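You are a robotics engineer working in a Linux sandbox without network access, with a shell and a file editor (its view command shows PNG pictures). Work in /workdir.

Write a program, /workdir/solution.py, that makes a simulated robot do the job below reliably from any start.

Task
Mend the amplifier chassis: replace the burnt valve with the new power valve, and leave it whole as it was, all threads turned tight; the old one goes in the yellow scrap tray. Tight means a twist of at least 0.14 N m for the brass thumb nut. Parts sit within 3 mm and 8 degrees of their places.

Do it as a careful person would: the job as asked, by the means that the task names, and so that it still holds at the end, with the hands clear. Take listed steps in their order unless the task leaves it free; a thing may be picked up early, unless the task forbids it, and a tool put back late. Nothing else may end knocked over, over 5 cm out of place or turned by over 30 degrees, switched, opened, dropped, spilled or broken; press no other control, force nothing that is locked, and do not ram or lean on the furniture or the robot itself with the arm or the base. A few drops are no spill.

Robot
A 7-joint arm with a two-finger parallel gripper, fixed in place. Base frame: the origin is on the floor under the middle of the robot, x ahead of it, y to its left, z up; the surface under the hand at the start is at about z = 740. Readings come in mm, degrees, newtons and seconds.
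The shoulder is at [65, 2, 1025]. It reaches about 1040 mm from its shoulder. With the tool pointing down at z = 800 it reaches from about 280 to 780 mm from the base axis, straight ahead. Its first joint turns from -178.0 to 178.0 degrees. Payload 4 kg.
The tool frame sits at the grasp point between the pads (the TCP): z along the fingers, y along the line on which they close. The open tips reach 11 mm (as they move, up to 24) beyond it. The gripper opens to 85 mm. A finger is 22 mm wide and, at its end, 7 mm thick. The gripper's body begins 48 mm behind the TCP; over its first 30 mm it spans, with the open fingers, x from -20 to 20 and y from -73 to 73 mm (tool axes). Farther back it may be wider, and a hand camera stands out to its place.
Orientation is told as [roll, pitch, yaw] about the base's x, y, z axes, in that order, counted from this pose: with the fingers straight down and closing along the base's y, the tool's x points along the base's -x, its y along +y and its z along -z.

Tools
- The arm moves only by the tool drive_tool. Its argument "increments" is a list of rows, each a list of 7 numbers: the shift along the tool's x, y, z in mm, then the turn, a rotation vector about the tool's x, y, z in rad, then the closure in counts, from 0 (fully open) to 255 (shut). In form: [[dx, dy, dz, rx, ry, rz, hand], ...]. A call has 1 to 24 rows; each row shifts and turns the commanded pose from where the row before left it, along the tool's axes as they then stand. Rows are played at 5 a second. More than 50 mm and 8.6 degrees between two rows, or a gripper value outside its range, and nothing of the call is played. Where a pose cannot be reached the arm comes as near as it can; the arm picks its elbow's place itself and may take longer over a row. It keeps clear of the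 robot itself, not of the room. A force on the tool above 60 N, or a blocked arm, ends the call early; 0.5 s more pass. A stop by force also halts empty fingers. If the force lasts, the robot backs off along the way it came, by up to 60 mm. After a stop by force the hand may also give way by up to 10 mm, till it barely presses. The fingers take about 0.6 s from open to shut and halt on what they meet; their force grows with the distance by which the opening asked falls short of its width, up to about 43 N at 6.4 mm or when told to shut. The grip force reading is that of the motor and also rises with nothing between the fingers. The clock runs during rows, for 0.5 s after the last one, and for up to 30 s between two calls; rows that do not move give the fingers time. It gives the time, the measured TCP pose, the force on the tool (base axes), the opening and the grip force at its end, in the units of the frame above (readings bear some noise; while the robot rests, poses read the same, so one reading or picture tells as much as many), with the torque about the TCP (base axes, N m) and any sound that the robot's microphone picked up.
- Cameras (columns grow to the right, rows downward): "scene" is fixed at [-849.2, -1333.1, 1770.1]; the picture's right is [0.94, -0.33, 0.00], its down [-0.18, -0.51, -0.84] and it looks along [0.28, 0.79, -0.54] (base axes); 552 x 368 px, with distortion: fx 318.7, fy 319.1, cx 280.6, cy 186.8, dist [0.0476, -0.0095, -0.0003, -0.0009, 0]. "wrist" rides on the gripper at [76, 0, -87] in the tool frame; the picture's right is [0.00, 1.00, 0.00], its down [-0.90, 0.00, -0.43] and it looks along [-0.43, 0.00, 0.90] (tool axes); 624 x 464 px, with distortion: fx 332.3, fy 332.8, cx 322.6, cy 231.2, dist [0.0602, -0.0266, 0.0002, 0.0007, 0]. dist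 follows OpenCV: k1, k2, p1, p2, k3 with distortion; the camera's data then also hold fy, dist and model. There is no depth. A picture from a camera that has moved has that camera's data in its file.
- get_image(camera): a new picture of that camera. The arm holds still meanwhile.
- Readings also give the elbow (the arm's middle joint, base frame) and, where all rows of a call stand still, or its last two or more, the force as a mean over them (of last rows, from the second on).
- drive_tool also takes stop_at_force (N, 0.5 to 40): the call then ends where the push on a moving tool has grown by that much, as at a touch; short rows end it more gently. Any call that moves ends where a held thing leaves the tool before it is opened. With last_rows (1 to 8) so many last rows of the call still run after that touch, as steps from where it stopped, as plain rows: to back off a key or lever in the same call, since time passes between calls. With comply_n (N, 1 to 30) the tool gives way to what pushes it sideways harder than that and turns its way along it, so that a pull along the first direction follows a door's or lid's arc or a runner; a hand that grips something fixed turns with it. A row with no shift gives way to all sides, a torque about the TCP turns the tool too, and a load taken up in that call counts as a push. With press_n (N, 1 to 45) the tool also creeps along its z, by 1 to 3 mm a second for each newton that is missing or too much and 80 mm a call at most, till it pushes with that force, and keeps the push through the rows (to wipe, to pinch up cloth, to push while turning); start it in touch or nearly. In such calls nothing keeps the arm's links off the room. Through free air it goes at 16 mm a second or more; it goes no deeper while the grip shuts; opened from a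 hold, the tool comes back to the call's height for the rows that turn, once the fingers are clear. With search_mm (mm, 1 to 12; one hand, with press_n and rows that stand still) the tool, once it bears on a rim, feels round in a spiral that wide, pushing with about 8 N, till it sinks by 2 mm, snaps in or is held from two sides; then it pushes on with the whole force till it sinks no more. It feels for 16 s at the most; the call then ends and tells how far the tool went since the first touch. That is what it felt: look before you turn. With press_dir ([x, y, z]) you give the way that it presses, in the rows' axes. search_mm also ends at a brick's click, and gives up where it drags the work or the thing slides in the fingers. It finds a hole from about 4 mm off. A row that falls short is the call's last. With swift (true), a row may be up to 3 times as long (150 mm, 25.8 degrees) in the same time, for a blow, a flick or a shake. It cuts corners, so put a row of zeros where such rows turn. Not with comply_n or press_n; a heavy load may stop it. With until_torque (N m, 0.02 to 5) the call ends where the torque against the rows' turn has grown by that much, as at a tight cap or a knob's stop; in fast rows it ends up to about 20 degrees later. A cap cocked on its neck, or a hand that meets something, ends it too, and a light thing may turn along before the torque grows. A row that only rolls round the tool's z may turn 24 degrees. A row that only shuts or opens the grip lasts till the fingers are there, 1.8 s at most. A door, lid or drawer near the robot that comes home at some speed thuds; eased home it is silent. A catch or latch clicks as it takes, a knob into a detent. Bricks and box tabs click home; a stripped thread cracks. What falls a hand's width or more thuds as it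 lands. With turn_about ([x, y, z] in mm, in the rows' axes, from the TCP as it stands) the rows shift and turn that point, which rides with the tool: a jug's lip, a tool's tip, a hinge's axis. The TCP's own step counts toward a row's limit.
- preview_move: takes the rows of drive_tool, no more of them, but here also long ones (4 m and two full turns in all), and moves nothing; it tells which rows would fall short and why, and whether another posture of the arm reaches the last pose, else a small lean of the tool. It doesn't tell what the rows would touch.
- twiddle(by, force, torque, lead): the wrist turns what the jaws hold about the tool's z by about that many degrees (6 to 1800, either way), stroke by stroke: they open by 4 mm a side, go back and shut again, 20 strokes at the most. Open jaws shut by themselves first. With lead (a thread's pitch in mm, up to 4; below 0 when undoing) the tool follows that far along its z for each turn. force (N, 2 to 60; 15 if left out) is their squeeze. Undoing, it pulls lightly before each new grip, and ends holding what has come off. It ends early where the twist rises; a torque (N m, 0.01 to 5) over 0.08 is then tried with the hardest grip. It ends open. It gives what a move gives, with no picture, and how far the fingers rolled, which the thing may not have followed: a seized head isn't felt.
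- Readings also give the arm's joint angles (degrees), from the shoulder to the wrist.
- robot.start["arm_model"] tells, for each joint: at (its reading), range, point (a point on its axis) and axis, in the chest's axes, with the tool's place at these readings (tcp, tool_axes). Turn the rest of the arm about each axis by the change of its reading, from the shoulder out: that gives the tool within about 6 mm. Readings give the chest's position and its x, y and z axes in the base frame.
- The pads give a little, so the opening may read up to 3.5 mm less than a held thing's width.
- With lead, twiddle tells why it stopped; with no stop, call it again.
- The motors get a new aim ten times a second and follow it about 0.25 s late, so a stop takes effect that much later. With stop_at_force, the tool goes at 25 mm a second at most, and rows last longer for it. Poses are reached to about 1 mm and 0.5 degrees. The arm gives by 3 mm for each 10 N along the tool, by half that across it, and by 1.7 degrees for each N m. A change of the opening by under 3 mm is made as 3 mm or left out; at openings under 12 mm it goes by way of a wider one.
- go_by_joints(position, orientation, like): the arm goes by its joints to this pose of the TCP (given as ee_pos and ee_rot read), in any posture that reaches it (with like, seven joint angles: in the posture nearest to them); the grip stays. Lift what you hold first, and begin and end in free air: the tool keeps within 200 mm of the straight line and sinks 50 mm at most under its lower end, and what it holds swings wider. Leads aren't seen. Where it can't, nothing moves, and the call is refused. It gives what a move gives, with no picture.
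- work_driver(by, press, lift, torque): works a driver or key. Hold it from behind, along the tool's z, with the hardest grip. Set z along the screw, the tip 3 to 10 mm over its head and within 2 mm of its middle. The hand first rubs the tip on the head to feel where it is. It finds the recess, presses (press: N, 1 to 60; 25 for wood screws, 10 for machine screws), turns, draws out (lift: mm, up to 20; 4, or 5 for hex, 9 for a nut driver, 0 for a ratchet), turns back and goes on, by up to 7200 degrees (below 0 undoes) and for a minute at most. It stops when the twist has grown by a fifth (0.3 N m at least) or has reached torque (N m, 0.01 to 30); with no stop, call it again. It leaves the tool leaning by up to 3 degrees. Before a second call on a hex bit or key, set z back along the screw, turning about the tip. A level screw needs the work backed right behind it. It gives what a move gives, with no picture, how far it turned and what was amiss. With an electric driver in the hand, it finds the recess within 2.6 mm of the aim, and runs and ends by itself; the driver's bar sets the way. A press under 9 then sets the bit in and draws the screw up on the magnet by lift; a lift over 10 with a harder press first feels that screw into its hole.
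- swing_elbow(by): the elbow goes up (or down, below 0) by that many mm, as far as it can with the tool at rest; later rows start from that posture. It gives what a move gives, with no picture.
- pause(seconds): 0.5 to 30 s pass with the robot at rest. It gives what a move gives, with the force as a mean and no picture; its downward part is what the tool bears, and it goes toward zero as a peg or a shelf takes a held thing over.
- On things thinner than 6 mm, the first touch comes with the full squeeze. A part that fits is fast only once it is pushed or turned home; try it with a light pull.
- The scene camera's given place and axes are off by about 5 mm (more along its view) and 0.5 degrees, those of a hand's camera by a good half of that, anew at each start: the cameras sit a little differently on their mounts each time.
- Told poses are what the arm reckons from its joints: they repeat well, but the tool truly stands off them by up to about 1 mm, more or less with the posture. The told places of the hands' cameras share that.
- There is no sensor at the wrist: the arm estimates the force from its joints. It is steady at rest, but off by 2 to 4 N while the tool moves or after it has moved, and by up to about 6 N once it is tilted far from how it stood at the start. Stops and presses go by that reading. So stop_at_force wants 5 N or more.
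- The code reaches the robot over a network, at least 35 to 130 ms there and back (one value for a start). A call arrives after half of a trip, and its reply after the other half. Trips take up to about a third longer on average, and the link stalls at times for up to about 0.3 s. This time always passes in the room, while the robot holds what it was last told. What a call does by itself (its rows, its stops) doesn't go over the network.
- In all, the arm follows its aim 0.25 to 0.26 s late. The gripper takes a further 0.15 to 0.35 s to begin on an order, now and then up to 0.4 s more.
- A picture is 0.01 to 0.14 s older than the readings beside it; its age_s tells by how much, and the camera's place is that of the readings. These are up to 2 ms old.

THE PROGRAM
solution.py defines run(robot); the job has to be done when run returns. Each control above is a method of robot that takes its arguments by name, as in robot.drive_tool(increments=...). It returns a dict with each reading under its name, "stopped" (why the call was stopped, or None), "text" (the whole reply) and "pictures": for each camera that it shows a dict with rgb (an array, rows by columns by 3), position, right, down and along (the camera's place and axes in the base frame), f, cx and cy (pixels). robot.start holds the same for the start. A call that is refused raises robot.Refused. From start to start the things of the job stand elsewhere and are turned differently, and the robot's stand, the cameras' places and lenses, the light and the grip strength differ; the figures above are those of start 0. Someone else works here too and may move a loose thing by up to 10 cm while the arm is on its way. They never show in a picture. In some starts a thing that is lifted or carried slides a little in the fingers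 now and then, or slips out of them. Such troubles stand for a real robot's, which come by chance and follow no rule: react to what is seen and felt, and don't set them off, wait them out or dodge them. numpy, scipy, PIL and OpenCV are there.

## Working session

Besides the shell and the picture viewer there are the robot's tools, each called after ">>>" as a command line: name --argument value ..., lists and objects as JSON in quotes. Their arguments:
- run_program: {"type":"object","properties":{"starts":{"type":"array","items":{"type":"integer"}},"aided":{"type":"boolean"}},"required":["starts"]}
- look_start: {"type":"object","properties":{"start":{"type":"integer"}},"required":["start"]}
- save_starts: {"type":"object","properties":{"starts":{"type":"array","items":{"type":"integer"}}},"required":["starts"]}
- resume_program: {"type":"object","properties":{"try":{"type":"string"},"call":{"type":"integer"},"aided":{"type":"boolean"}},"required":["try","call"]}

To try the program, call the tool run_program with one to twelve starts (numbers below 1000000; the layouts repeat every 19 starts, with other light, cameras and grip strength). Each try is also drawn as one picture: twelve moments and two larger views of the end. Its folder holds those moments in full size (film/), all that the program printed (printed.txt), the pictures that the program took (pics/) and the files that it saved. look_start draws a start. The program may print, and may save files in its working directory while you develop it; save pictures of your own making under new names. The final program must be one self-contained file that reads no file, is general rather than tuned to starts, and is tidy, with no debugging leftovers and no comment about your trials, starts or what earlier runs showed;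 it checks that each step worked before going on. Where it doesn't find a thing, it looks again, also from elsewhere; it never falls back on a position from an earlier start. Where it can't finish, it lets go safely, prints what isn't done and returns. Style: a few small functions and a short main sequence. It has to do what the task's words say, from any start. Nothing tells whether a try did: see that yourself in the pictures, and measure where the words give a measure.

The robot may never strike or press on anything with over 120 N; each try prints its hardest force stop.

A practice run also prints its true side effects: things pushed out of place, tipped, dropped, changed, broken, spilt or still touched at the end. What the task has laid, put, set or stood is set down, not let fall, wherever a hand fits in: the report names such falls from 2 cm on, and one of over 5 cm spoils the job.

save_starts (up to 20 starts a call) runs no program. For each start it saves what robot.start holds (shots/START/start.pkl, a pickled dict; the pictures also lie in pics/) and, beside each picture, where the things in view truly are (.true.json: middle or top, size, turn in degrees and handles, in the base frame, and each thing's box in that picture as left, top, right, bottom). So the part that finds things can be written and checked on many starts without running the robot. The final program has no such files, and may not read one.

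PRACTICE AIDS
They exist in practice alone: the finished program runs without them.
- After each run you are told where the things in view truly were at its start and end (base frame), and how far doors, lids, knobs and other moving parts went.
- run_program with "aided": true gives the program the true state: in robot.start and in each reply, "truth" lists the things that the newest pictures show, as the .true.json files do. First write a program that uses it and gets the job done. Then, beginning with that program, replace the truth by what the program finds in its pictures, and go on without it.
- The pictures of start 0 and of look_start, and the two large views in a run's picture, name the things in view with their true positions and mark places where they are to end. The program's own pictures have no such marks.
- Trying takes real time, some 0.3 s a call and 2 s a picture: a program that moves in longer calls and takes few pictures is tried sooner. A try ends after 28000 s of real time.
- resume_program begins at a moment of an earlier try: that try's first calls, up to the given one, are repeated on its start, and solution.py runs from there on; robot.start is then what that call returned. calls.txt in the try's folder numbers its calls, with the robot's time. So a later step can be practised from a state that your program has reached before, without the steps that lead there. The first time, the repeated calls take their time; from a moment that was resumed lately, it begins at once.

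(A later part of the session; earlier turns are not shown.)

```bash
cd /workdir && wc -l src/*.py && cat src/10_base.py src/20_hand.py src/25_parts.py
```

```text
  121 src/10_base.py
  116 src/20_hand.py
  190 src/25_parts.py
  258 src/30_view.py
  255 src/40_arm.py
  216 src/50_find.py
  225 src/60_handle.py
  326 src/70_job.py
 1707 total
"""Replace the burnt valve of the amplifier chassis and close it up again.

Lengths are in mm and angles in degrees. A pose is a 4 x 4 matrix in the base frame.
"""
from contextlib import suppress
from dataclasses import dataclass
from functools import lru_cache, partial
from itertools import islice, product, takewhile

import cv2
import numpy as np
from scipy.optimize import least_squares
from scipy.spatial.transform import Rotation


class Failed(Exception):
    """A step that could not be done."""


class Missing(Failed):
    """A thing that is not to be found, or not to be reached where it lies."""


# ---------------------------------------------------------------- geometry

def shift(x=0.0, y=0.0, z=0.0):
    pose = np.eye(4)
    pose[:3, 3] = x, y, z
    return pose


def turn(axis, degrees):
    i, j = {"x": (1, 2), "y": (2, 0), "z": (0, 1)}[axis]
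    c, s = np.cos(np.radians(degrees)), np.sin(np.radians(degrees))
    pose = np.eye(4)
    pose[i, i], pose[i, j], pose[j, i], pose[j, j] = c, -s, s, c
    return pose


def flat(x, y, yaw=0.0, z=0.0):
    return shift(x, y, z) @ turn("z", yaw)


def twist(six):
    """The pose of a shift and a rotation vector."""
    pose = shift(*six[:3])
    pose[:3, :3] = Rotation.from_rotvec(six[3:], degrees=True).as_matrix()
    return pose


inv = np.linalg.inv
norm = np.linalg.norm


def unit(vectors):
    return vectors / (norm(vectors, axis=-1, keepdims=True) + 1e-9)


def dot(a, b):
    return np.sum(a * b, axis=-1)


def place(pose, points):
    return np.asarray(points, float) @ pose[:3, :3].T + pose[:3, 3]


def wrap(degrees):
    return (degrees + 180) % 360 - 180


def bearing(vector):
    return np.degrees(np.arctan2(vector[1], vector[0]))


def yaw_of(pose):
    return bearing(pose[:2, 0])


def tilt_of(pose):
    return np.degrees(np.arccos(np.clip(pose[2, 2], -1, 1)))


def raised(pose, by):
    return shift(z=by) @ pose


def nudged(pose, six):
    """The pose shifted along and turned about the base's axes, as laid through its origin."""
    return shift(*pose[:3, 3]) @ twist(six) @ shift(*-pose[:3, 3]) @ pose


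def facing(pose, yaw):
    """The pose, or the same turned half round, whichever has its x nearer to the yaw."""
    return pose if abs(wrap(yaw_of(pose) - yaw)) <= 90 else pose @ turn("z", 180)


def gap(a, b):
    """Distance and angle between two poses."""
    step = inv(a) @ b
    return norm(step[:3, 3]), np.degrees(Rotation.from_matrix(step[:3, :3]).magnitude())


def between(a, b, part):
    step = inv(a) @ b
    return a @ twist(part * np.r_[step[:3, 3], Rotation.from_matrix(step[:3, :3]).as_rotvec(degrees=True)])


def circle(x, y, z, radius, count=36):
    angle = np.linspace(0, 2 * np.pi, count + 1)
    return np.c_[x + radius * np.cos(angle), y + radius * np.sin(angle), np.full(count + 1, z)]


def line(a, b, count=12):
    return np.linspace(a, b, count + 1)


def rectangle(x, y, z, length, width, count=12):
    """The four sides of a rectangle without their corners."""
    a, b, c, d = length / 2, width / 2, length / 2 - 4, width / 2 - 4
    return ([line((x - c, y + s, z), (x + c, y + s, z), count) for s in (-b, b)]
            + [line((x + s, y - d, z), (x + s, y + d, z), count) for s in (-a, a)])


# ---------------------------------------------------------------- the robot's shape and reach

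DOWN = turn("y", 180)
SHOULDER = np.array([60.0, 0.0, 1025.0])
UPPER_ARM, FOREARM, HAND = 420.7, 314.4, 309.5
JOINT_LOW = np.array([-175, -126, -175, 2, -175, -117, -175])
JOINT_HIGH = np.array([175, 126, 175, 145, 175, 117, 175])
CAMERA = shift(76, 0, -87) @ turn("y", -25.5)
OPEN = 85.3


def fingertip(opening):
    """How far the fingers reach beyond the TCP."""
    return np.sqrt(57.15 ** 2 - (opening / 2 - 5.2) ** 2) - 32.5


def finger_boxes(opening):
    """Pad, finger and links of both sides as (low, high) corners in the tool frame."""
    y, z = opening / 2, fingertip(opening)
    right = [((-11, y, z - 38), (11, y + 7.5, z)),
             ((-9, y + 6, z - 38), (9, y + 14, z - 14)),
             ((-14, y + 3, z - 52), (14, y + 16, z - 37)),
             ((-14, y + 3, z - 72), (14, y + 33, z - 44)),
             ((-20, y + 1, z - 72), (20, y + 14, z - 45))]
    return right + [((a[0], -b[1], a[2]), (b[0], -a[1], b[2])) for a, b in right]


def box_points(low, high, pitch):
    """Points all over the surface of a box."""
    axes = [np.linspace(a, b, int(np.ceil((b - a) / pitch)) + 1) for a, b in zip(low, high)]
    grid = np.stack(np.meshgrid(*axes), -1).reshape(-1, 3)
    return grid[((grid == low) | (grid == high)).any(axis=1)]


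@lru_cache(maxsize=None)
def hand_points(opening):
    """The surface of fingers, gripper body, camera and wrist in the tool frame."""
    bulk = [((-20, -68, -100), (20, 68, -48)), ((30, -32, -135), (102, 32, -76))]
    rings = [circle(0, 0, z, 40 if z > -140 else 50, 16) for z in range(-78, -370, -24)]
    return np.vstack([box_points(low, high, 6) for low, high in finger_boxes(opening)]
                     + [box_points(low, high, 16) for low, high in bulk] + rings)


def joint_angles(poses, swings):
    """Joint angles [swing, pose, joint] with the elbow swung aside from upright; NaN where out of reach."""
    poses = np.asarray(poses)
    tool_y, tool_z = poses[:, :3, 1], poses[:, :3, 2]
    wrist = poses[:, :3, 3] - HAND * tool_z - SHOULDER
    far, out = norm(wrist, axis=1, keepdims=True), unit(wrist)
    along = (UPPER_ARM ** 2 - FOREARM ** 2 + far ** 2) / (2 * far)
    aside = np.sqrt(np.where(along < UPPER_ARM, UPPER_ARM ** 2 - along ** 2, np.nan))
    up = unit([0, 0, 1] - out[:, 2:] * out)
    swing = np.radians(swings)[:, None, None]
    elbow = along * out + aside * (np.cos(swing) * up + np.sin(swing) * np.cross(out, up))
    upper, fore = unit(elbow), unit(wrist - elbow)
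    axis4 = unit(np.cross(upper, fore))
    axis2, axis6 = (axis * np.where(dot(axis, axis4) < 0, -1, 1)[..., None]
                    for axis in (unit(np.cross([0, 0, 1], upper)), unit(np.cross(fore, tool_z))))
    z, y = np.array([0, 0, 1]), np.array([0, 1, 0])
    turns = ((y, axis2, z), (z, upper, axis2), (axis2, axis4, -upper), (upper, fore, axis4),
             (axis4, axis6, -fore), (fore, tool_z, axis6), (axis6, -tool_y, -tool_z))
    return np.degrees(np.stack([np.arctan2(dot(np.cross(a, b), axis), dot(a, b)) for a, b, axis in turns], -1))


def tool_pose(q):
    return (shift(*SHOULDER) @ turn("z", q[0]) @ turn("y", q[1]) @ turn("z", -q[2]) @ shift(z=UPPER_ARM)
            @ turn("y", q[3]) @ turn("z", -q[4]) @ shift(z=FOREARM)
            @ turn("y", q[5]) @ turn("z", 180 - q[6]) @ shift(z=HAND))


def posture(poses):
    """The least strained way through neighbouring poses: its strain (inf if none) and its joint angles."""
    swings = np.arange(-40, 41, 10)
    q = joint_angles(poses, swings)
    margin = np.nan_to_num(np.minimum(q - JOINT_LOW, JOINT_HIGH - q)).min(axis=1)
    jump = np.nan_to_num(np.abs(np.diff(q, axis=1, prepend=q[:, :1]))).max(axis=(1, 2))
    strain = (np.abs(swings) / 25 + np.sum(np.clip(1 - margin / 30, 0, 1) ** 2, axis=1) * 4
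              + np.clip(1 - np.nan_to_num(np.abs(q[..., 5])).min(axis=1) / 20, 0, 1) * 2)
    strain[(margin.min(axis=1) < 6) | (jump > 50)] = np.inf
    return strain.min(), q[np.argmin(strain)]


def steps_between(a, b, length=25, angle=8):
    far, turned = gap(a, b)
    count = max(1, int(np.ceil(max(far / length, turned / angle))))
    return [between(a, b, i / count) for i in range(count + 1)]


@dataclass
class Solid:
    """An upright obstacle: a rectangle around the pose, grown by a radius, up to a height."""
    pose: np.ndarray
    half: tuple
    top: float
    radius: float = 0.0

    def aside(self, points):
        out = np.abs((points[:, :2] - self.pose[:2, 3]) @ self.pose[:2, :2]) - self.half
        return norm(np.maximum(out, 0), axis=1) + np.minimum(out.max(axis=1), 0) - self.radius

    def distance(self, points):
        aside, above = self.aside(points), points[:, 2] - self.top
        return np.where((aside > 0) & (above > 0), np.hypot(aside, above), np.maximum(aside, above))


def clearance(pose, points, solids):
    """The least distance, counted up to 40 mm, from points that ride with the pose to the solids."""
    points = place(pose, points)
    least = 40.0
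    for solid in solids:
        low = points[points[:, 2] < solid.top + least]
        if len(low):
            least = min(least, solid.distance(low).min())
    return least


# ---------------------------------------------------------------- the things of the job

TABLE, MAT, BLOCK_TOP, TRAY_FLOOR, TRAY_RIM = 740.0, 750.0, 766.5, 754.0, 774.0
PLATE, SOCKET_TOP, GUARD_TOP, STUD_TOP = 805.0, 810.0, 893.0, 908.0
GUARD_HEIGHT, NUT_HEIGHT = 17.0, 13.0
NUT_TOP = GUARD_TOP + NUT_HEIGHT
SOCKET_X = 28.0
STUDS = {"left nut": -70.0, "right nut": 70.0}
BLOCK_ON_BOARD = shift(205, 60, BLOCK_TOP - MAT)
CLEAR_HEIGHT = STUD_TOP + 25
BACK = shift(z=-55)
PITCH, THREAD, SWING, TIGHT = 1.0, 6.3, 239.0, 0.25

# Board and chassis have x to the right and y to the back; the chassis has its origin between the studs.
# Nut and guard have their origin in their top face. A valve has it under its base, z up, the stripe toward -y.
LYING = turn("y", 92) @ shift(z=-31)
PIN_HOLES = place(turn("z", 22.5), circle(0, 0, 0, 8.7, 8)[:8])
USUAL = {"guard": np.eye(4), "nut": np.eye(4), "valve": LYING}
RESTING = {"guard": GUARD_HEIGHT, "nut": NUT_HEIGHT, "valve": 15.1}
WIDTH = {"guard": 46, "nut": 21, "valve": 28}
OPENING = {"guard": 59, "nut": 34, "valve": 36}
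GRIP_HEIGHT = {"guard": 7, "nut": 13}
POINTS = {"guard": box_points((-84, -23, -GUARD_HEIGHT), (84, 23, 0), 12),
          "nut": np.vstack([circle(0, 0, z, r, 16) for z, r in ((0, 10.8), (-9, 10.8), (-NUT_HEIGHT, 6.5))]),
          "valve": np.vstack([circle(0, 0, z, r, 12) for z, r in
                              ((-14, 4), (-10, 10), (0, 15.4), (21, 15.4), (35, 14), (50, 14), (64, 14), (76, 5))])}


def kind_of(name):
    return name.split()[-1]


def is_upright(pose):
    return tilt_of(pose) < 45


def askew(name, pose):
    """By how much a thing is tilted from the way it usually lies."""
    return abs(tilt_of(pose) - tilt_of(USUAL[kind_of(name)]))


def lowest(name, pose):
    return place(pose, POINTS[kind_of(name)])[:, 2].min()


def board_solids(board):
    """The mat, and the leaflet that leans back behind it."""
    leaflet = [Solid(board @ shift(12, 275 + 19 * i), (225, 105), 780 + 33 * i) for i in range(8)]
    return [Solid(board, (303, 148), MAT), *leaflet]


def block_solids(block):
    return [Solid(block, (23, 23), BLOCK_TOP, 3)]


def chassis_solids(chassis):
    """Body, knobs and transformers; cans, posts and studs."""
    boxes = [(0, 30, (130, 70), PLATE), (0, -48, (105, 10), 792), (-86, 72, (38, 29), 867), (90, 72, (33, 28), 862)]
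    rounds = [(-14, 72, 863, 17.5), (30, 72, 857, 11.5),
              *[(x, 0, top, radius) for x in STUDS.values() for top, radius in ((GUARD_TOP, 5.5), (STUD_TOP, 3.5))]]
    return ([Solid(chassis @ shift(x, y), half, top) for x, y, half, top in boxes]
            + [Solid(chassis @ shift(x, y), (0, 0), top, radius) for x, y, top, radius in rounds])


def tray_solids(tray):
    return ([Solid(tray, (65, 50), TRAY_FLOOR)]
            + [Solid(tray @ shift(x=x), (2, 50), TRAY_RIM) for x in (-63, 63)]
            + [Solid(tray @ shift(y=y), (65, 2), TRAY_RIM) for y in (-48, 48)])


def part_solids(kind, radius, pose):
    """The ground plan of a part that lies anyhow, with its corners rounded."""
    points = place(pose, POINTS[kind])
    middle, size, yaw = cv2.minAreaRect(np.float32(points[:, :2]))
    return [Solid(flat(*middle, yaw), np.maximum(np.array(size) / 2 - radius, 0), points[:, 2].max(), radius)]


class Bench(dict):
    """The poses of the things, by name, as last seen or left."""
    shapes = {"board": board_solids, "block": block_solids, "tray": tray_solids, "chassis": chassis_solids,
              "guard": partial(part_solids, "guard", 0), "nut": partial(part_solids, "nut", 11),
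              "valve": partial(part_solids, "valve", 15.5)}

    def solids(self, but=None):
        return [Solid(np.eye(4), (2000, 2000), TABLE)] + [
            solid for name, pose in self.items() if name != but for solid in self.shapes[kind_of(name)](pose)]

    def things(self, but=None):
        """The solids that stand over the mat."""
        return [solid for solid in self.solids(but) if solid.top > MAT]

    def buried(self, starts, ends, but=None):
        """For straight lines, the length that lies within things."""
        points = np.linspace(starts, ends, 41)[1:]
        inside = np.any([solid.distance(points.reshape(-1, 3)) < -1 for solid in self.solids(but)], axis=0)
        return inside.reshape(points.shape[:-1]).mean(axis=0) * norm(points[-1] - starts, axis=-1)

    def rest(self, name, pose, below=np.inf):
        """A part's pose let straight down, or up, onto whatever is lower than that height."""
        points = place(pose, POINTS[kind_of(name)])
        return raised(pose, max(np.max(solid.top - points[solid.aside(points) < 0, 2], initial=-np.inf)
                                for solid in self.solids(name) if solid.top < max(below, TABLE + 1)))

    def on_chassis(self, x, height):
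        return self["chassis"] @ shift(x, 0, height - PLATE)

    def seat(self, name):
        """Where a part sits on the chassis; for a valve, the socket beside the good one."""
        if kind_of(name) == "valve":
            good = place(inv(self["chassis"]), self["good valve"][:3, 3])
            return self.on_chassis(-SOCKET_X * np.sign(good[0]), SOCKET_TOP)
        return self.on_chassis(0, GUARD_TOP) if name == "guard" else self.on_chassis(STUDS[name], NUT_TOP)

    def is_mounted(self, name):
        """Whether a part is on its seat, or a nut at least on its stud."""
        off = self[name][:3, 3] - self.seat(name)[:3, 3]
        return norm(off[:2]) < 4 and abs(off[2]) < (THREAD + 3 if name in STUDS else 4) and tilt_of(self[name]) < 10


def pieces(*curves):
    """An outline: the curves cut into straight pieces [piece, end, axis]."""
    return np.vstack([np.stack([curve[:-1], curve[1:]], axis=1) for curve in curves])


def unhidden(outline, eye, inside):
    """The pieces of an outline that the eye sees past the body for which inside(x, y, z) holds."""
    middles = outline.mean(axis=1)
    rays = middles + unit(eye - middles) * np.arange(1.0, 40.0)[:, None, None]
    return outline[~inside(*rays.T).any(axis=1)]


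def flanks(eye, radius, low, high, count=6):
    """The two lines that bound an upright cylinder for the eye."""
    angle = np.degrees(np.arccos(radius / max(norm(eye[:2]), 1.05 * radius)))
    return [place(turn("z", bearing(eye) + side), line((radius, 0, low), (radius, 0, high), count))
            for side in (-angle, angle)]


def nut_outline(eye):
    """Head, collar and bore."""
    outline = pieces(circle(0, 0, 0, 10.8), circle(0, 0, -9, 10.8), circle(0, 0, -NUT_HEIGHT, 6.5, 20),
                     circle(0, 0, 0, 3.2, 12), circle(0, 0, -NUT_HEIGHT, 3.2, 12),
                     *flanks(eye, 10.8, -8.5, -0.5, 4), *flanks(eye, 6.5, -12.5, -9.5, 2))
    return unhidden(outline, eye, lambda x, y, z: (np.hypot(x, y) < np.where(z > -8.9, 10.6, 6.3))
                    & (np.abs(z + NUT_HEIGHT / 2) < 6.4))


def guard_outline(eye):
    """A channel of thin sheet with slots and two holes in its face."""
    face = 0 if eye[2] > 0 else -1.6
    slots = [line((x + side, -12, face), (x + side, 12, face), 2) for x in range(-45, 46, 10) for side in (-2.3, 2.3)]
    ends = [line((x, -19, face), (x, 19, face), 8) for x in (-83.7, 83.7)]
    walls = [place(shift(y=y) @ turn("x", 90), side) for y in (-22.7, 22.7) for side in rectangle(0, -8.5, 0, 167.5, 17)]
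    outline = pieces(*slots, *ends, *walls, *[circle(x, 0, face, 3.4, 10) for x in STUDS.values()])
    return unhidden(outline, eye, lambda x, y, z: (np.abs(x) < 83.5) & (np.abs(y) < 22.5) & (np.abs(z + 8.5) < 8.4)
                    & ((z > -1.5) | (np.abs(y) > 21)))


def socket_outline(eye):
    return pieces(circle(0, 0, 0, 3.9, 16), *[circle(x, y, 0, 1.35, 6) for x, y, _ in PIN_HOLES])


def chassis_outline(eye):
    """The edges of the plate that the transformers don't hide, and the tops of the two cans."""
    return pieces(line((-126, -40, 0), (126, -40, 0), 30), line((-40, 100, 0), (50, 100, 0), 8),
                  *[line((x, -36, 0), (x, 45, 0), 14) for x in (-130, 130)],
                  circle(-14, 72, 58, 15.4, 20), circle(30, 72, 52, 9.4, 12))


def block_outline(eye):
    return pieces(*rectangle(0, 0, 0, 52, 52, 8), circle(0, 0, 0, 10.6, 24))


def valve_outline(eye, burnt=False):
    """Base, dome and mica discs of a valve; a burnt one shows its glass instead of the discs."""
    far = norm(eye[:2])
    angle = np.linspace(-1, 1, 13)[:, None]

    def arc(radius, z, span):
        return radius * (np.cos(angle * span) * (1, 0, 0) + np.sin(angle * span) * (0, 1, 0)) + (0, 0, z)

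    sight = np.array([far, 0, (eye[2] - 64.2) * 13.7 / 11.9])
    toward, near = unit(sight), 13.7 / norm(sight)
    rim = np.cos(angle * 1.57) * (-toward[2], 0, toward[0]) + np.sin(angle * 1.57) * (0, 1, 0)
    dome = (near * toward + np.sqrt(1 - near ** 2) * rim) * (13.7, 13.7, 11.9) + (0, 0, 64.2)
    glass = flanks((far, 0), 13.8, 26, 58) if burnt else [arc(12.3, 28.5, 0.8), arc(12.3, 58, 0.8)]
    outline = pieces(*flanks((far, 0), 15.3, 2, 19), arc(15.3, 0.1, 1.3), arc(15.3, 20.3, 1.3), *glass, dome)
    return place(turn("z", bearing(eye)), outline)
```

```bash
cd /workdir && cat src/30_view.py src/40_arm.py
```

```text
# ---------------------------------------------------------------- pictures

class View:
    """A picture of the hand camera, corrected for its mounting error and blank where the blinds hide the bench."""

    def __init__(self, picture, mount, blinds):
        self.rgb = cv2.GaussianBlur(picture["rgb"].astype(np.float32), (0, 0), 0.7)
        self.told = shift(*picture["position"])
        self.told[:3, :3] = Rotation.from_matrix(
            np.c_[picture["right"], picture["down"], picture["along"]]).as_matrix()
        self.focal = np.array([picture["f"], picture.get("fy", picture["f"])])
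        self.centre = np.array([picture["cx"], picture["cy"]])
        self.lens = picture.get("dist", np.zeros(5))
        self.camera = self.told @ twist(mount)
        hidden = np.zeros(self.rgb.shape[:2], np.uint8)
        for points in blinds:
            cv2.fillConvexPoly(hidden, cv2.convexHull(np.int32(np.round(self.pixels(points)))), 1)
        self.rgb[cv2.dilate(hidden, np.ones((5, 5))) > 0] = np.nan

    def pixels(self, points, camera=None):
        local = place(inv(self.camera if camera is None else camera), points)
        xy = np.clip(local[..., :2] / np.maximum(local[..., 2:], 1.0), -1.6, 1.6)
        x, y = xy[..., 0], xy[..., 1]
        k1, k2, p1, p2, k3 = self.lens
        r2 = x * x + y * y
        bent = xy * (1 + r2 * (k1 + r2 * (k2 + r2 * k3)))[..., None]
        bent += np.stack([2 * p1 * x * y + p2 * (r2 + 2 * x * x), p1 * (r2 + 2 * y * y) + 2 * p2 * x * y], -1)
        return bent * self.focal + self.centre

    def at_pixels(self, pixels):
        """The colours at a 2-D array of pixels; NaN outside the picture and where it is blank."""
        return cv2.remap(self.rgb, np.float32(pixels), None, cv2.INTER_LINEAR,
                         borderMode=cv2.BORDER_CONSTANT, borderValue=(np.nan,) * 3)

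    def colours(self, points):
        return self.at_pixels(self.pixels(points))


def nearest_edges(view, outline, reach):
    """For each piece of an outline: its normal, how far along it the strongest near edge lies, and its strength."""
    a, b = view.pixels(outline).transpose(1, 0, 2)
    normal = unit((b - a)[:, ::-1] * (1, -1))
    steps = np.arange(-reach - 0.75, reach + 0.76, 0.25)
    profile = np.mean([view.at_pixels((a + (b - a) * part)[:, None] + steps[:, None] * normal[:, None])
                       for part in (0.2, 0.5, 0.8)], axis=0)
    profile = np.sqrt(profile + 4)
    slope = np.nan_to_num(norm(profile[:, 4:] - profile[:, :-4], axis=2))
    peak = (slope[:, 1:-1] >= slope[:, :-2]) & (slope[:, 1:-1] > slope[:, 2:])
    steps, slope = steps[3:-3], slope[:, 1:-1] * peak
    best = np.argmax(slope * np.exp(-0.5 * (steps / reach) ** 2), axis=1)
    seen = np.isfinite(profile).all(axis=(1, 2))
    return normal, steps[best], np.where(seen, slope[np.arange(len(best)), best], np.nan)


def edge_pulls(view, outline, poses, reach):
    """For each piece of the outline at the first pose: the way to its edge, its weight, and its way at the others."""
    shape = outline(place(inv(poses[0]), view.camera[:3, 3]))
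    normal, miss, strength = nearest_edges(view, place(poses[0], shape), reach)
    across = np.array([dot(view.pixels(place(pose, shape.mean(axis=1))), normal) for pose in poses])
    return np.c_[miss, strength, (across[1:] - across[0]).T]


def fit_edges(views, outline, guess, axes, numbers):
    """Shift and turn a pose along the axes till its outline lies on edges; also gives the share of it that does."""
    count = len(axes)
    for reach in (12, 8, 5, 5, 3, 2, 1.5)[numbers.any() * 2:]:
        poses = [nudged(guess, (numbers + nudge) @ axes) for nudge in (np.zeros(count), *(np.eye(count) / 10))]
        pulls = np.nan_to_num(np.vstack([edge_pulls(view, outline, poses, reach) for view in views]))
        miss, trust, slope, step = pulls[:, 0], np.clip(pulls[:, 1] / 0.8, 0, 1), pulls[:, 2:] * 10, np.zeros(count)
        for _ in range(6):
            weighted = slope.T * trust / (1 + trust * (2 * (slope @ step - miss) / reach) ** 2) ** 1.4
            step = np.linalg.solve(weighted @ slope + np.eye(count), weighted @ miss - numbers)
        numbers = numbers + step
    pose = nudged(guess, numbers @ axes)
    strength = np.concatenate([edge_pulls(view, outline, [pose], 1)[:, 1] for view in views])
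    return pose, np.sum(strength > 0.25) / max(np.isfinite(strength).sum(), 0.4 * len(strength))


def fit_pose(views, outline, guesses, leeway):
    """The best fit near any of the guesses, within a leeway of shifts and turns (0: fixed), and its match."""
    axes = np.diag(leeway)[np.flatnonzero(leeway)]
    best, most = guesses[0], 0
    for start in [np.zeros(len(axes)), *(0.6 * np.eye(len(axes))), *(-0.6 * np.eye(len(axes)))]:
        for guess in guesses:
            pose, quality = fit_edges(views, outline, guess, axes, start)
            if quality > most + 0.03:
                best, most = pose, quality
        if most > 0.85:
            break
    return best, most


def grid(half, pitch):
    axis = np.arange(-(half // pitch), half // pitch + 1) * float(pitch)
    return np.meshgrid(axis, axis)


def contrast(values, spread, full):
    """How far each value lies over those around it, from -1 to 1; 0 where nothing is seen."""
    seen = np.isfinite(values)
    mean = (cv2.GaussianBlur(np.nan_to_num(values), (0, 0), spread)
            / (cv2.GaussianBlur(np.float32(seen), (0, 0), spread) + 1e-6))
    return np.nan_to_num(np.clip((values - mean) / full, -1, 1))


def band(x, y, half_x, half_y, inner, outer):
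    """1 where a point lies between two distances from the border of a rectangle (inside is below 0)."""
    out = np.maximum(np.abs(x) - half_x, np.abs(y) - half_y)
    return 1.0 * ((out >= inner) & (out < outer))


def ring(x, y, inner, outer):
    return 1.0 * ((np.hypot(x, y) >= inner) & (np.hypot(x, y) < outer))


@dataclass
class Kind:
    """How a thing looks from above: its outline, and colour features with where they are high or low around it."""
    name: str
    outline: object
    cues: list
    size: float
    pitch: float
    yaws: range
    distance: float
    least: float
    quality: float = 0.5
    leeway: tuple = (10, 10, 0, 0, 0, 5)
    rests: tuple = ()

    def search(self, view, plane, half):
        """The matches on a level plane, within half of its origin, as (score, pose) from the best one down."""
        x, y = grid(half + self.size, self.pitch)
        colours = np.log(view.colours(place(plane, np.dstack([x, y, 0 * x]))) + 8).transpose(2, 0, 1)
        features = [np.float32(feature(*colours)) for feature, _ in self.cues]
        u, v = grid(self.size, self.pitch)
        best, best_yaw = np.full(x.shape, -1.0), np.zeros(x.shape)
        for yaw in self.yaws:
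            c, s = np.cos(np.radians(yaw)), np.sin(np.radians(yaw))
            score = np.min([correlate(feature, weights(c * u + s * v, c * v - s * u))
                            for feature, (_, weights) in zip(features, self.cues)], axis=0)
            best_yaw[score > best] = yaw
            best = np.maximum(best, score)
        best[np.maximum(np.abs(x), np.abs(y)) > half] = -1
        while True:
            at = np.unravel_index(np.argmax(best), best.shape)
            yield best[at], plane @ flat(x[at], y[at], best_yaw[at])
            best[np.hypot(x - x[at], y - y[at]) < max(self.size / 5, 15)] = -1

    def matches(self, view, plane, half):
        return islice(takewhile(lambda match: match[0] > self.least, self.search(view, plane, half)), 12)

    def sight(self, view, guess, half):
        """The thing's pose within half of the guess and level with it, or None."""
        best, most = None, 0
        for score, pose in islice(self.matches(view, guess, half), 4):
            pose = facing(pose, yaw_of(guess)) if self.yaws.stop == 180 else pose
            pose, quality = fit_pose([view], self.outline, [pose], self.leeway)
            pose[2, 3] = guess[2, 3]
            if quality > self.quality and score + quality > most:
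                best, most = pose, score + quality
        return best


def correlate(feature, weights):
    weights = np.where(weights > 0, weights / weights.clip(0).sum(), weights / (-weights).clip(0).sum()) / 2
    return cv2.filter2D(feature, -1, np.float32(weights), borderType=cv2.BORDER_CONSTANT)


def warm(r, g, b):
    return contrast(np.minimum(r - b, 0.5) + 0.3 * g.clip(4.2), 6, 0.1)


def yellow(r, g, b):
    return contrast(2 * g - b - 0.5 * r, 10, 0.25)


def red(r, g, b):
    return contrast(r - g, 12, 0.15)


def holds(margin):
    """1 where a test of colour is passed by a margin of 1, and -1 where it is failed so or nothing is seen."""
    return np.nan_to_num(np.clip(margin, -1, 1), nan=-1)


def brown(r, g, b):
    return holds(np.minimum((r - g - 0.1) / 0.05, (r - 2 * g + b + 0.04) / 0.04))


def rusty(r, g, b):
    return holds((0.2 - np.abs(r - g - 0.44)) / 0.08)


def white(r, g, b):
    return holds((b - 4.85) / 0.3)


def dark(r, g, b):
    disc = cv2.getStructuringElement(cv2.MORPH_ELLIPSE, (21, 21))
    spots = cv2.morphologyEx(cv2.medianBlur(np.nan_to_num(g), 3), cv2.MORPH_BLACKHAT, disc)
    return np.clip(spots / 0.3 - 0.5, 0, 2) * np.nan_to_num(np.clip((0.5 - r + b) / 0.2, 0, 1))


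BOARD = Kind("board", lambda eye: pieces(*rectangle(0, 0, 0, 602, 292, 30)),
             [(warm, lambda x, y: band(x, y, 301, 146, 0, 30) - band(x, y, 301, 146, -30, 0))],
             385, 6, range(0, 180, 2), 560, 0.4, leeway=(10, 10, 6, 0, 0, 5))
CHASSIS = Kind("chassis", chassis_outline,
               [(warm, lambda x, y: (band(x, y - 30, 130, 70, -12, 0) - band(x, y - 30, 130, 70, 3, 15)) * (y < 40)),
                (lambda r, g, b: contrast(r + g - b, 12, 0.3),
                 lambda x, y: band(x, y - 15, 120, 15, -15, 0) - band(np.abs(x) - 92, y - 72, 28, 18, -18, 0))],
               190, 3, range(0, 360, 3), 330, 0.2, 0.65, (10, 10, 5, 0, 0, 5))
BLOCK = Kind("block", block_outline, [(warm, lambda x, y: band(x, y, 26, 26, -8, 0) - band(x, y, 26, 26, 2, 8))],
             50, 2, range(-10, 11, 2), 220, 0.3)
TRAY = Kind("tray", lambda eye: pieces(*rectangle(0, 0, 0, 130, 100)),
            [(yellow, lambda x, y: band(x, y, 65, 50, -12, 0) - band(x, y, 65, 50, 3, 18))],
            110, 3, range(0, 180, 3), 300, 0.4)
SOCKET = Kind("socket", socket_outline,
              [(lambda r, g, b: contrast(g, 10, 0.3), lambda x, y: ring(x, y, 5.5, 15) - ring(x, y, 0, 3.5))],
              16, 0.5, range(1), 180, 0.3, leeway=(5, 5, 0, 0, 0, 0))
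GUARD = Kind("guard", guard_outline, [(red, lambda x, y: band(x, y, 84, 23, -9, 0) - band(x, y, 84, 23, 2, 12))],
             104, 2, range(0, 180, 2), 250, 0.25, 0.6,
             rests=tuple(turn("y", pitch) @ turn("x", roll) @ shift(z=GUARD_HEIGHT / 2)
                         for pitch in range(-45, 46, 15) for roll in (0, 90, 180, 270)))
NUT = Kind("nut", nut_outline, [(yellow, lambda x, y: ring(x, y, 4, 10.5) - ring(x, y, 12.5, 18))],
           20, 1, range(1), 180, 0.3, 0.6, (5, 5, 0, 0, 0, 0),
           tuple(turn("z", yaw) @ turn("y", tilt) @ shift(z=NUT_HEIGHT / 2)
                 for yaw, tilt in [(0, 0), (0, 180), *product(range(0, 360, 30), (47, 90))]))
VALVE_RESTS = tuple(turn("y", pitch) @ LYING for pitch in range(-39, 40, 13))
SPARE = Kind("new valve", valve_outline,
             [(brown, lambda x, y: band(x + 21, y, 10, 15, -12, 0) - band(x - 10, y, 18, 10, -12, 0)
               - band(x + 21, y, 10, 15, 3, 9) * (np.abs(y) > 15)),
              (dark, lambda x, y: ring(x - 32, y, 0, 13) * (x > 33) - ring(x - 32, y, 17, 24) * (x > 28)
               - band(x - 14, y, 11, 8, -12, 0))],
             60, 1.5, range(0, 360, 4), 220, 0.25, 0.65, rests=VALVE_RESTS)
BURNT = Kind("burnt valve", partial(valve_outline, burnt=True),
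             [(rusty, lambda x, y: band(x - 11, y, 20, 12, -12, 0) - band(x - 11, y, 20, 13, 2, 10)),
              (white, lambda x, y: ring(x - 32, y, 0, 11) * (x > 34) - band(x - 10, y, 18, 10, -12, 0))],
             60, 1.5, range(0, 360, 4), 220, 0.45, 0.6, rests=VALVE_RESTS)
PARTS = {"guard": GUARD, "new valve": SPARE, "burnt valve": BURNT, **dict.fromkeys(STUDS, NUT)}


def with_stripe(view, valve):
    """The upright valve's pose turned so that its white stripe points along -y; None if the stripe is not in sight."""
    eye = bearing(place(inv(valve), view.camera[:3, 3]))
    angles = eye + np.arange(-90.0, 91.0)
    around = 15.4 * np.c_[np.cos(np.radians(angles)), np.sin(np.radians(angles)), 0 * angles]
    blue = np.median(view.colours(place(valve, [around + (0, 0, z) for z in range(4, 17)]))[..., 2], axis=0)
    blue = np.nan_to_num(blue, nan=255)
    ratio = (blue[14:-14] + 8) / (np.maximum(blue[:-28], blue[28:]) + 8)
    at = np.argmax(ratio)
    if not 1.6 < ratio[at] or np.isnan(view.colours(place(valve, [[around[at + 14] + (0, 0, 10)]]))).any():
        return None
    window = slice(at, at + 29)
    weights = np.clip(blue[window] - (blue[at + 14] + max(blue[at], blue[at + 28])) / 2, 0, None)
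    return valve @ turn("z", np.average(angles[window], weights=weights) + 90)


# ---------------------------------------------------------------- moving the arm

def hand(yaw, tilt=0.0):
    """The hand with its camera looking along yaw; a tilt above 0 leans it so that the camera comes up."""
    return turn("z", yaw) @ turn("y", tilt) @ DOWN


def outward(pose):
    return bearing(pose[:3, 3] - SHOULDER)


def viewpoint(target, distance, yaw, slant):
    """The tool pose that shows the target a little above the picture's middle, clear of the fingers."""
    return shift(*target) @ hand(yaw, -slant) @ inv(CAMERA @ turn("y", 8) @ shift(z=distance))


def unlike(a, b):
    """How far two postures differ, leaving out turns of two joints in line that cancel."""
    d = a - b
    return max(abs(d[0] - d[2]), abs(d[0]) / 3, abs(d[1]), abs(d[4] + d[6]), abs(d[4]) / 2, abs(d[5]))


def higher(q):
    """Two postures that lead up from this one: the shoulder raised, then the hand upright high over the bench."""
    roll = np.clip(q[6] + q[4] * np.cos(np.radians(q[5])), -165, 165)
    return [q - (0, 14, 0, 0, 0, 0, 0), np.array([outward(tool_pose(q)), 15, 0, 75, 0, 90, roll])]


class Arm:
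    """The robot, what it holds, and moves that keep clear of the things on the bench."""

    def __init__(self, robot, bench):
        self.robot, self.state, self.bench = robot, robot.start, bench
        self.aim, self.opening = self.pose, self.width
        self.mount = np.zeros(6)
        self.load = self.held = None

    @property
    def pose(self):
        pose = shift(*self.state["ee_pos"])
        pose[:3, :3] = Rotation.from_euler("xyz", self.state["ee_rot"], degrees=True).as_matrix()
        return pose @ DOWN

    @property
    def width(self):
        return self.state["gripper_width"]

    @property
    def joints(self):
        return np.array(self.state["joint angles"])

    @property
    def carried(self):
        return self.pose @ self.held

    def carrying(self, pose):
        """The tool pose that brings the load to this pose."""
        return pose @ inv(self.held)

    def note(self, reply):
        self.state = reply
        far, turned = gap(self.aim, self.pose)
        stopped = reply["stopped"] or ""
        if stopped or far > 8 or turned > 4:
            self.aim = self.pose
        if self.load and ("left the tool" in stopped or self.width < 7):
            name, self.load = self.load, None
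            self.bench[name] = self.bench.rest(name, self.carried)
            raise Failed(f"the {name} slipped out of the fingers")
        return stopped

    def row(self, step=np.eye(4), opening=None):
        turned = Rotation.from_matrix(step[:3, :3]).as_rotvec()
        opening = min(self.opening if opening is None else opening, OPEN)
        return [*step[:3, 3].tolist(), *turned.tolist(), round(255 * (1 - opening / OPEN))]

    def move(self, pose, step=35, **options):
        """Go in a straight line; tells why it stopped early, if it did."""
        way = steps_between(self.aim, pose, step)
        for part in (way[i:i + 25] for i in range(0, len(way) - 1, 24)):
            rows, self.aim = [self.row(inv(a) @ b) for a, b in zip(part, part[1:])], part[-1]
            stopped = self.note(self.robot.drive_tool(increments=rows, **options))
            if stopped:
                return stopped
        return ""

    def settle(self, pose):
        """Go to a near pose in free air exactly: a move by joints leaves no error from earlier rows."""
        self.move(pose, 15)
        self.by_joints(pose, self.joints, 0)

    def press(self, force, **options):
        """Push straight down with that force, then rest where the push has led; tells what was felt and heard."""
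        down = (-self.pose[2, :3]).tolist()
        reply = self.robot.drive_tool(increments=[self.row()] * 8, press_n=force, press_dir=down, **options)
        self.note(reply)
        self.by_joints(self.pose, self.joints, 0)
        return reply["text"]

    def spin(self, sense):
        """Turn a nut by one swing of the wrist (sense 1 tightens, -1 undoes), following its thread."""
        roll, lead = turn("z", sense * SWING / 10), shift(z=sense * PITCH * SWING / 360)
        rows = [self.row(step, 0) for step in [np.eye(4)] + [roll] * 10]
        rows += [self.row(step) for step in [np.eye(4), lead] + [inv(roll)] * 10]
        self.aim = self.aim @ lead
        if self.note(self.robot.drive_tool(increments=rows)):
            raise Failed("the hand was stopped while it turned a nut")

    def twiddle(self, by, **options):
        stopped = self.note(self.robot.twiddle(by=by, lead=PITCH * np.sign(by).item(), force=25, **options))
        self.aim = self.pose
        return stopped

    def grip(self, opening):
        self.opening = opening
        self.note(self.robot.drive_tool(increments=[self.row()] * 2))

    def hold(self, name, pose):
        self.bench.pop(name, None)
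        self.load, self.held = name, inv(self.pose) @ pose

    def release(self):
        """Open a little and leave the load where it is."""
        self.bench[self.load], self.load = self.carried, None
        self.grip(self.width + 9)
        self.draw_back()

    def draw_back(self):
        self.move(self.aim @ BACK, 15)

    def look(self, past_load=False):
        """Take a picture, with the fingers blanked out, and the load too if that is not to be seen."""
        picture = self.robot.get_image(camera="wrist")["pictures"]["wrist"]
        blinds = [list(product(*zip(low, high))) for low, high in finger_boxes(self.width)]
        blinds += self.load_points() if past_load else []
        return View(picture, self.mount, [place(self.pose, points) for points in blinds])

    def load_points(self):
        return [place(self.held, POINTS[kind_of(self.load)])] if self.load else []

    def points(self):
        return np.vstack([hand_points(round(self.width)), *self.load_points()])

    def is_free(self, poses, points, room, but=None):
        solids = self.bench.solids(but)
        return all(clearance(pose, points, solids) >= room for pose in poses)

    def room(self, pose):
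        return clearance(pose, self.points(), self.bench.solids())

    def rise(self, pose):
        return max(0, CLEAR_HEIGHT - place(pose, self.points())[:, 2].min())

    def gate(self, pose):
        """The pose over everything from which this one is reached in a straight line; None if there is none."""
        points, room, rise = self.points(), min(8, self.room(pose) - 0.5), self.rise(pose)
        inward = unit((SHOULDER - pose[:3, 3]) * (1, 1, 0))
        for back in (0, 40, 80, 130, 180, 240):
            gate = raised(shift(*back * inward) @ pose, rise)
            way = steps_between(gate, pose, 20)
            if np.isfinite(posture(way)[0]) and self.is_free(way, points, room):
                return gate
        return None

    def effort(self, tool, kind):
        """How hard it is to bring the fingers, open for a kind of thing, to this pose; inf if it can't be done."""
        way, fingers, things = [tool @ BACK, tool], hand_points(OPENING[kind]), self.bench.things()
        strain = posture(way)[0]
        return strain if np.isfinite(strain) and all(clearance(pose, fingers, things) > 4 for pose in way) else np.inf

    def choose(self, options, room, but=None):
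        """Of the options (cost, tool poses in turn), the poses of the cheapest that is in reach and leaves room."""
        ranked = []
        for cost, poses in options:
            strain, q = posture(poses)
            if np.isfinite(cost + strain):
                ranked.append((cost + strain + np.abs(q[0] - self.joints).max() / 200, len(ranked), poses))
        bare, things = hand_points(round(self.width) + (9 if self.load else 0)), self.bench.things(but)
        best, least = None, np.inf
        for cost, _, poses in sorted(ranked):
            if cost < least and self.is_free(poses[::-1], bare, 0.1, but):
                way = [poses[0]] + [pose for a, b in zip(poses, poses[1:]) for pose in steps_between(a, b, 12)[1:]]
                near = min(clearance(pose, bare, things) for pose in way)
                cost += 0.6 * max(0, 6 - near)
                if cost < least and min(near, self.room(poses[0])) >= room and self.gate(poses[0]) is not None:
                    best, least = poses, cost
        return best

    def goes_straight(self, pose, q):
        """Whether a straight move to the pose is free and leaves the arm near the posture q; big turns swing the elbow."""
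        way = steps_between(self.pose, pose)
        strain, angles = posture(way)
        return (np.isfinite(strain) and gap(self.pose, pose)[1] < 55
                and max(unlike(angles[0], self.joints), unlike(angles[-1], q)) < 45
                and self.is_free(way, self.points(), min(8, self.room(way[0]) - 1, self.room(pose) - 1)))

    def travel(self, *poses):
        """Go to the first pose, over everything if need be, in a posture that also serves for the others."""
        pose = poses[0]
        if not self.goes_straight(pose, posture(poses)[1][0]):
            enter = self.gate(pose)
            if enter is None:
                raise Failed("there is no way to the next pose")
            self.go_up()
            q = posture([enter, *poses])[1][0]
            if self.goes_straight(enter, q):
                self.move(enter)
            if gap(self.pose, enter)[0] > 5 or gap(self.pose, enter)[1] > 3:
                self.swing(enter, q)
        if max(gap(self.pose, pose)) > 1.5:
            self.move(pose)
        if gap(self.pose, pose)[0] > 6 or gap(self.pose, pose)[1] > 4:
            raise Failed("the arm fell short of its pose")

    def go_up(self):
        gate = self.gate(self.pose)
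        if self.rise(self.pose) > 3:
            self.move(raised(self.pose, self.rise(self.pose)) if gate is None else gate)

    def swing(self, pose, q):
        """Go by the joints, by way of higher postures if the direct way is too low or is refused."""
        for detour in range(3):
            stops = [self.joints, *higher(self.joints)[:detour], *higher(q)[:detour][::-1], q]
            way = [tool_pose(angles) for a, b in zip(stops, stops[1:]) for angles in np.linspace(a, b, 16)]
            if (self.is_free(way, self.points(), min(14, self.room(way[0]) - 1))
                    and all(self.by_joints(tool_pose(angles), angles) for angles in stops[1:-1])
                    and self.by_joints(pose, q)):
                return
        raise Failed("there is no way to the next pose")

    def by_joints(self, pose, q, splits=2):
        angles = Rotation.from_matrix((pose @ DOWN)[:3, :3]).as_euler("xyz", degrees=True)
        try:
            reply = self.robot.go_by_joints(position=pose[:3, 3].tolist(), orientation=angles.tolist(), like=q.tolist())
        except self.robot.Refused:
            half = (self.joints + q) / 2
            return splits > 0 and self.by_joints(tool_pose(half), half, splits - 1) and self.by_joints(pose, q, splits - 1)
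        self.aim = pose
        self.note(reply)
        return True

    def view_of(self, target, distance, slant=0, yaw=None):
        """Look at a point from about that far, that much off the vertical, and along that yaw if one is given."""
        sights = list(product(range(0, 360, 15), range(-20, 51, 10), (0.85, 1, 1.25)))
        poses = np.array([viewpoint(target, distance * scale, along, off) for along, off, scale in sights])
        hidden = self.bench.buried(target, (poses @ CAMERA)[:, :3, 3])
        costs = [abs(off - slant) / 8 + 3 * abs(scale - 1) + (0 if yaw is None else abs(wrap(along - yaw)) / 20)
                 for along, off, scale in sights]
        poses = self.choose(zip(costs + hidden / 15, poses[:, None]), 15)
        if poses is None:
            raise Failed("there is no place to look from")
        self.travel(*poses)
        return self.look(past_load=True)
```

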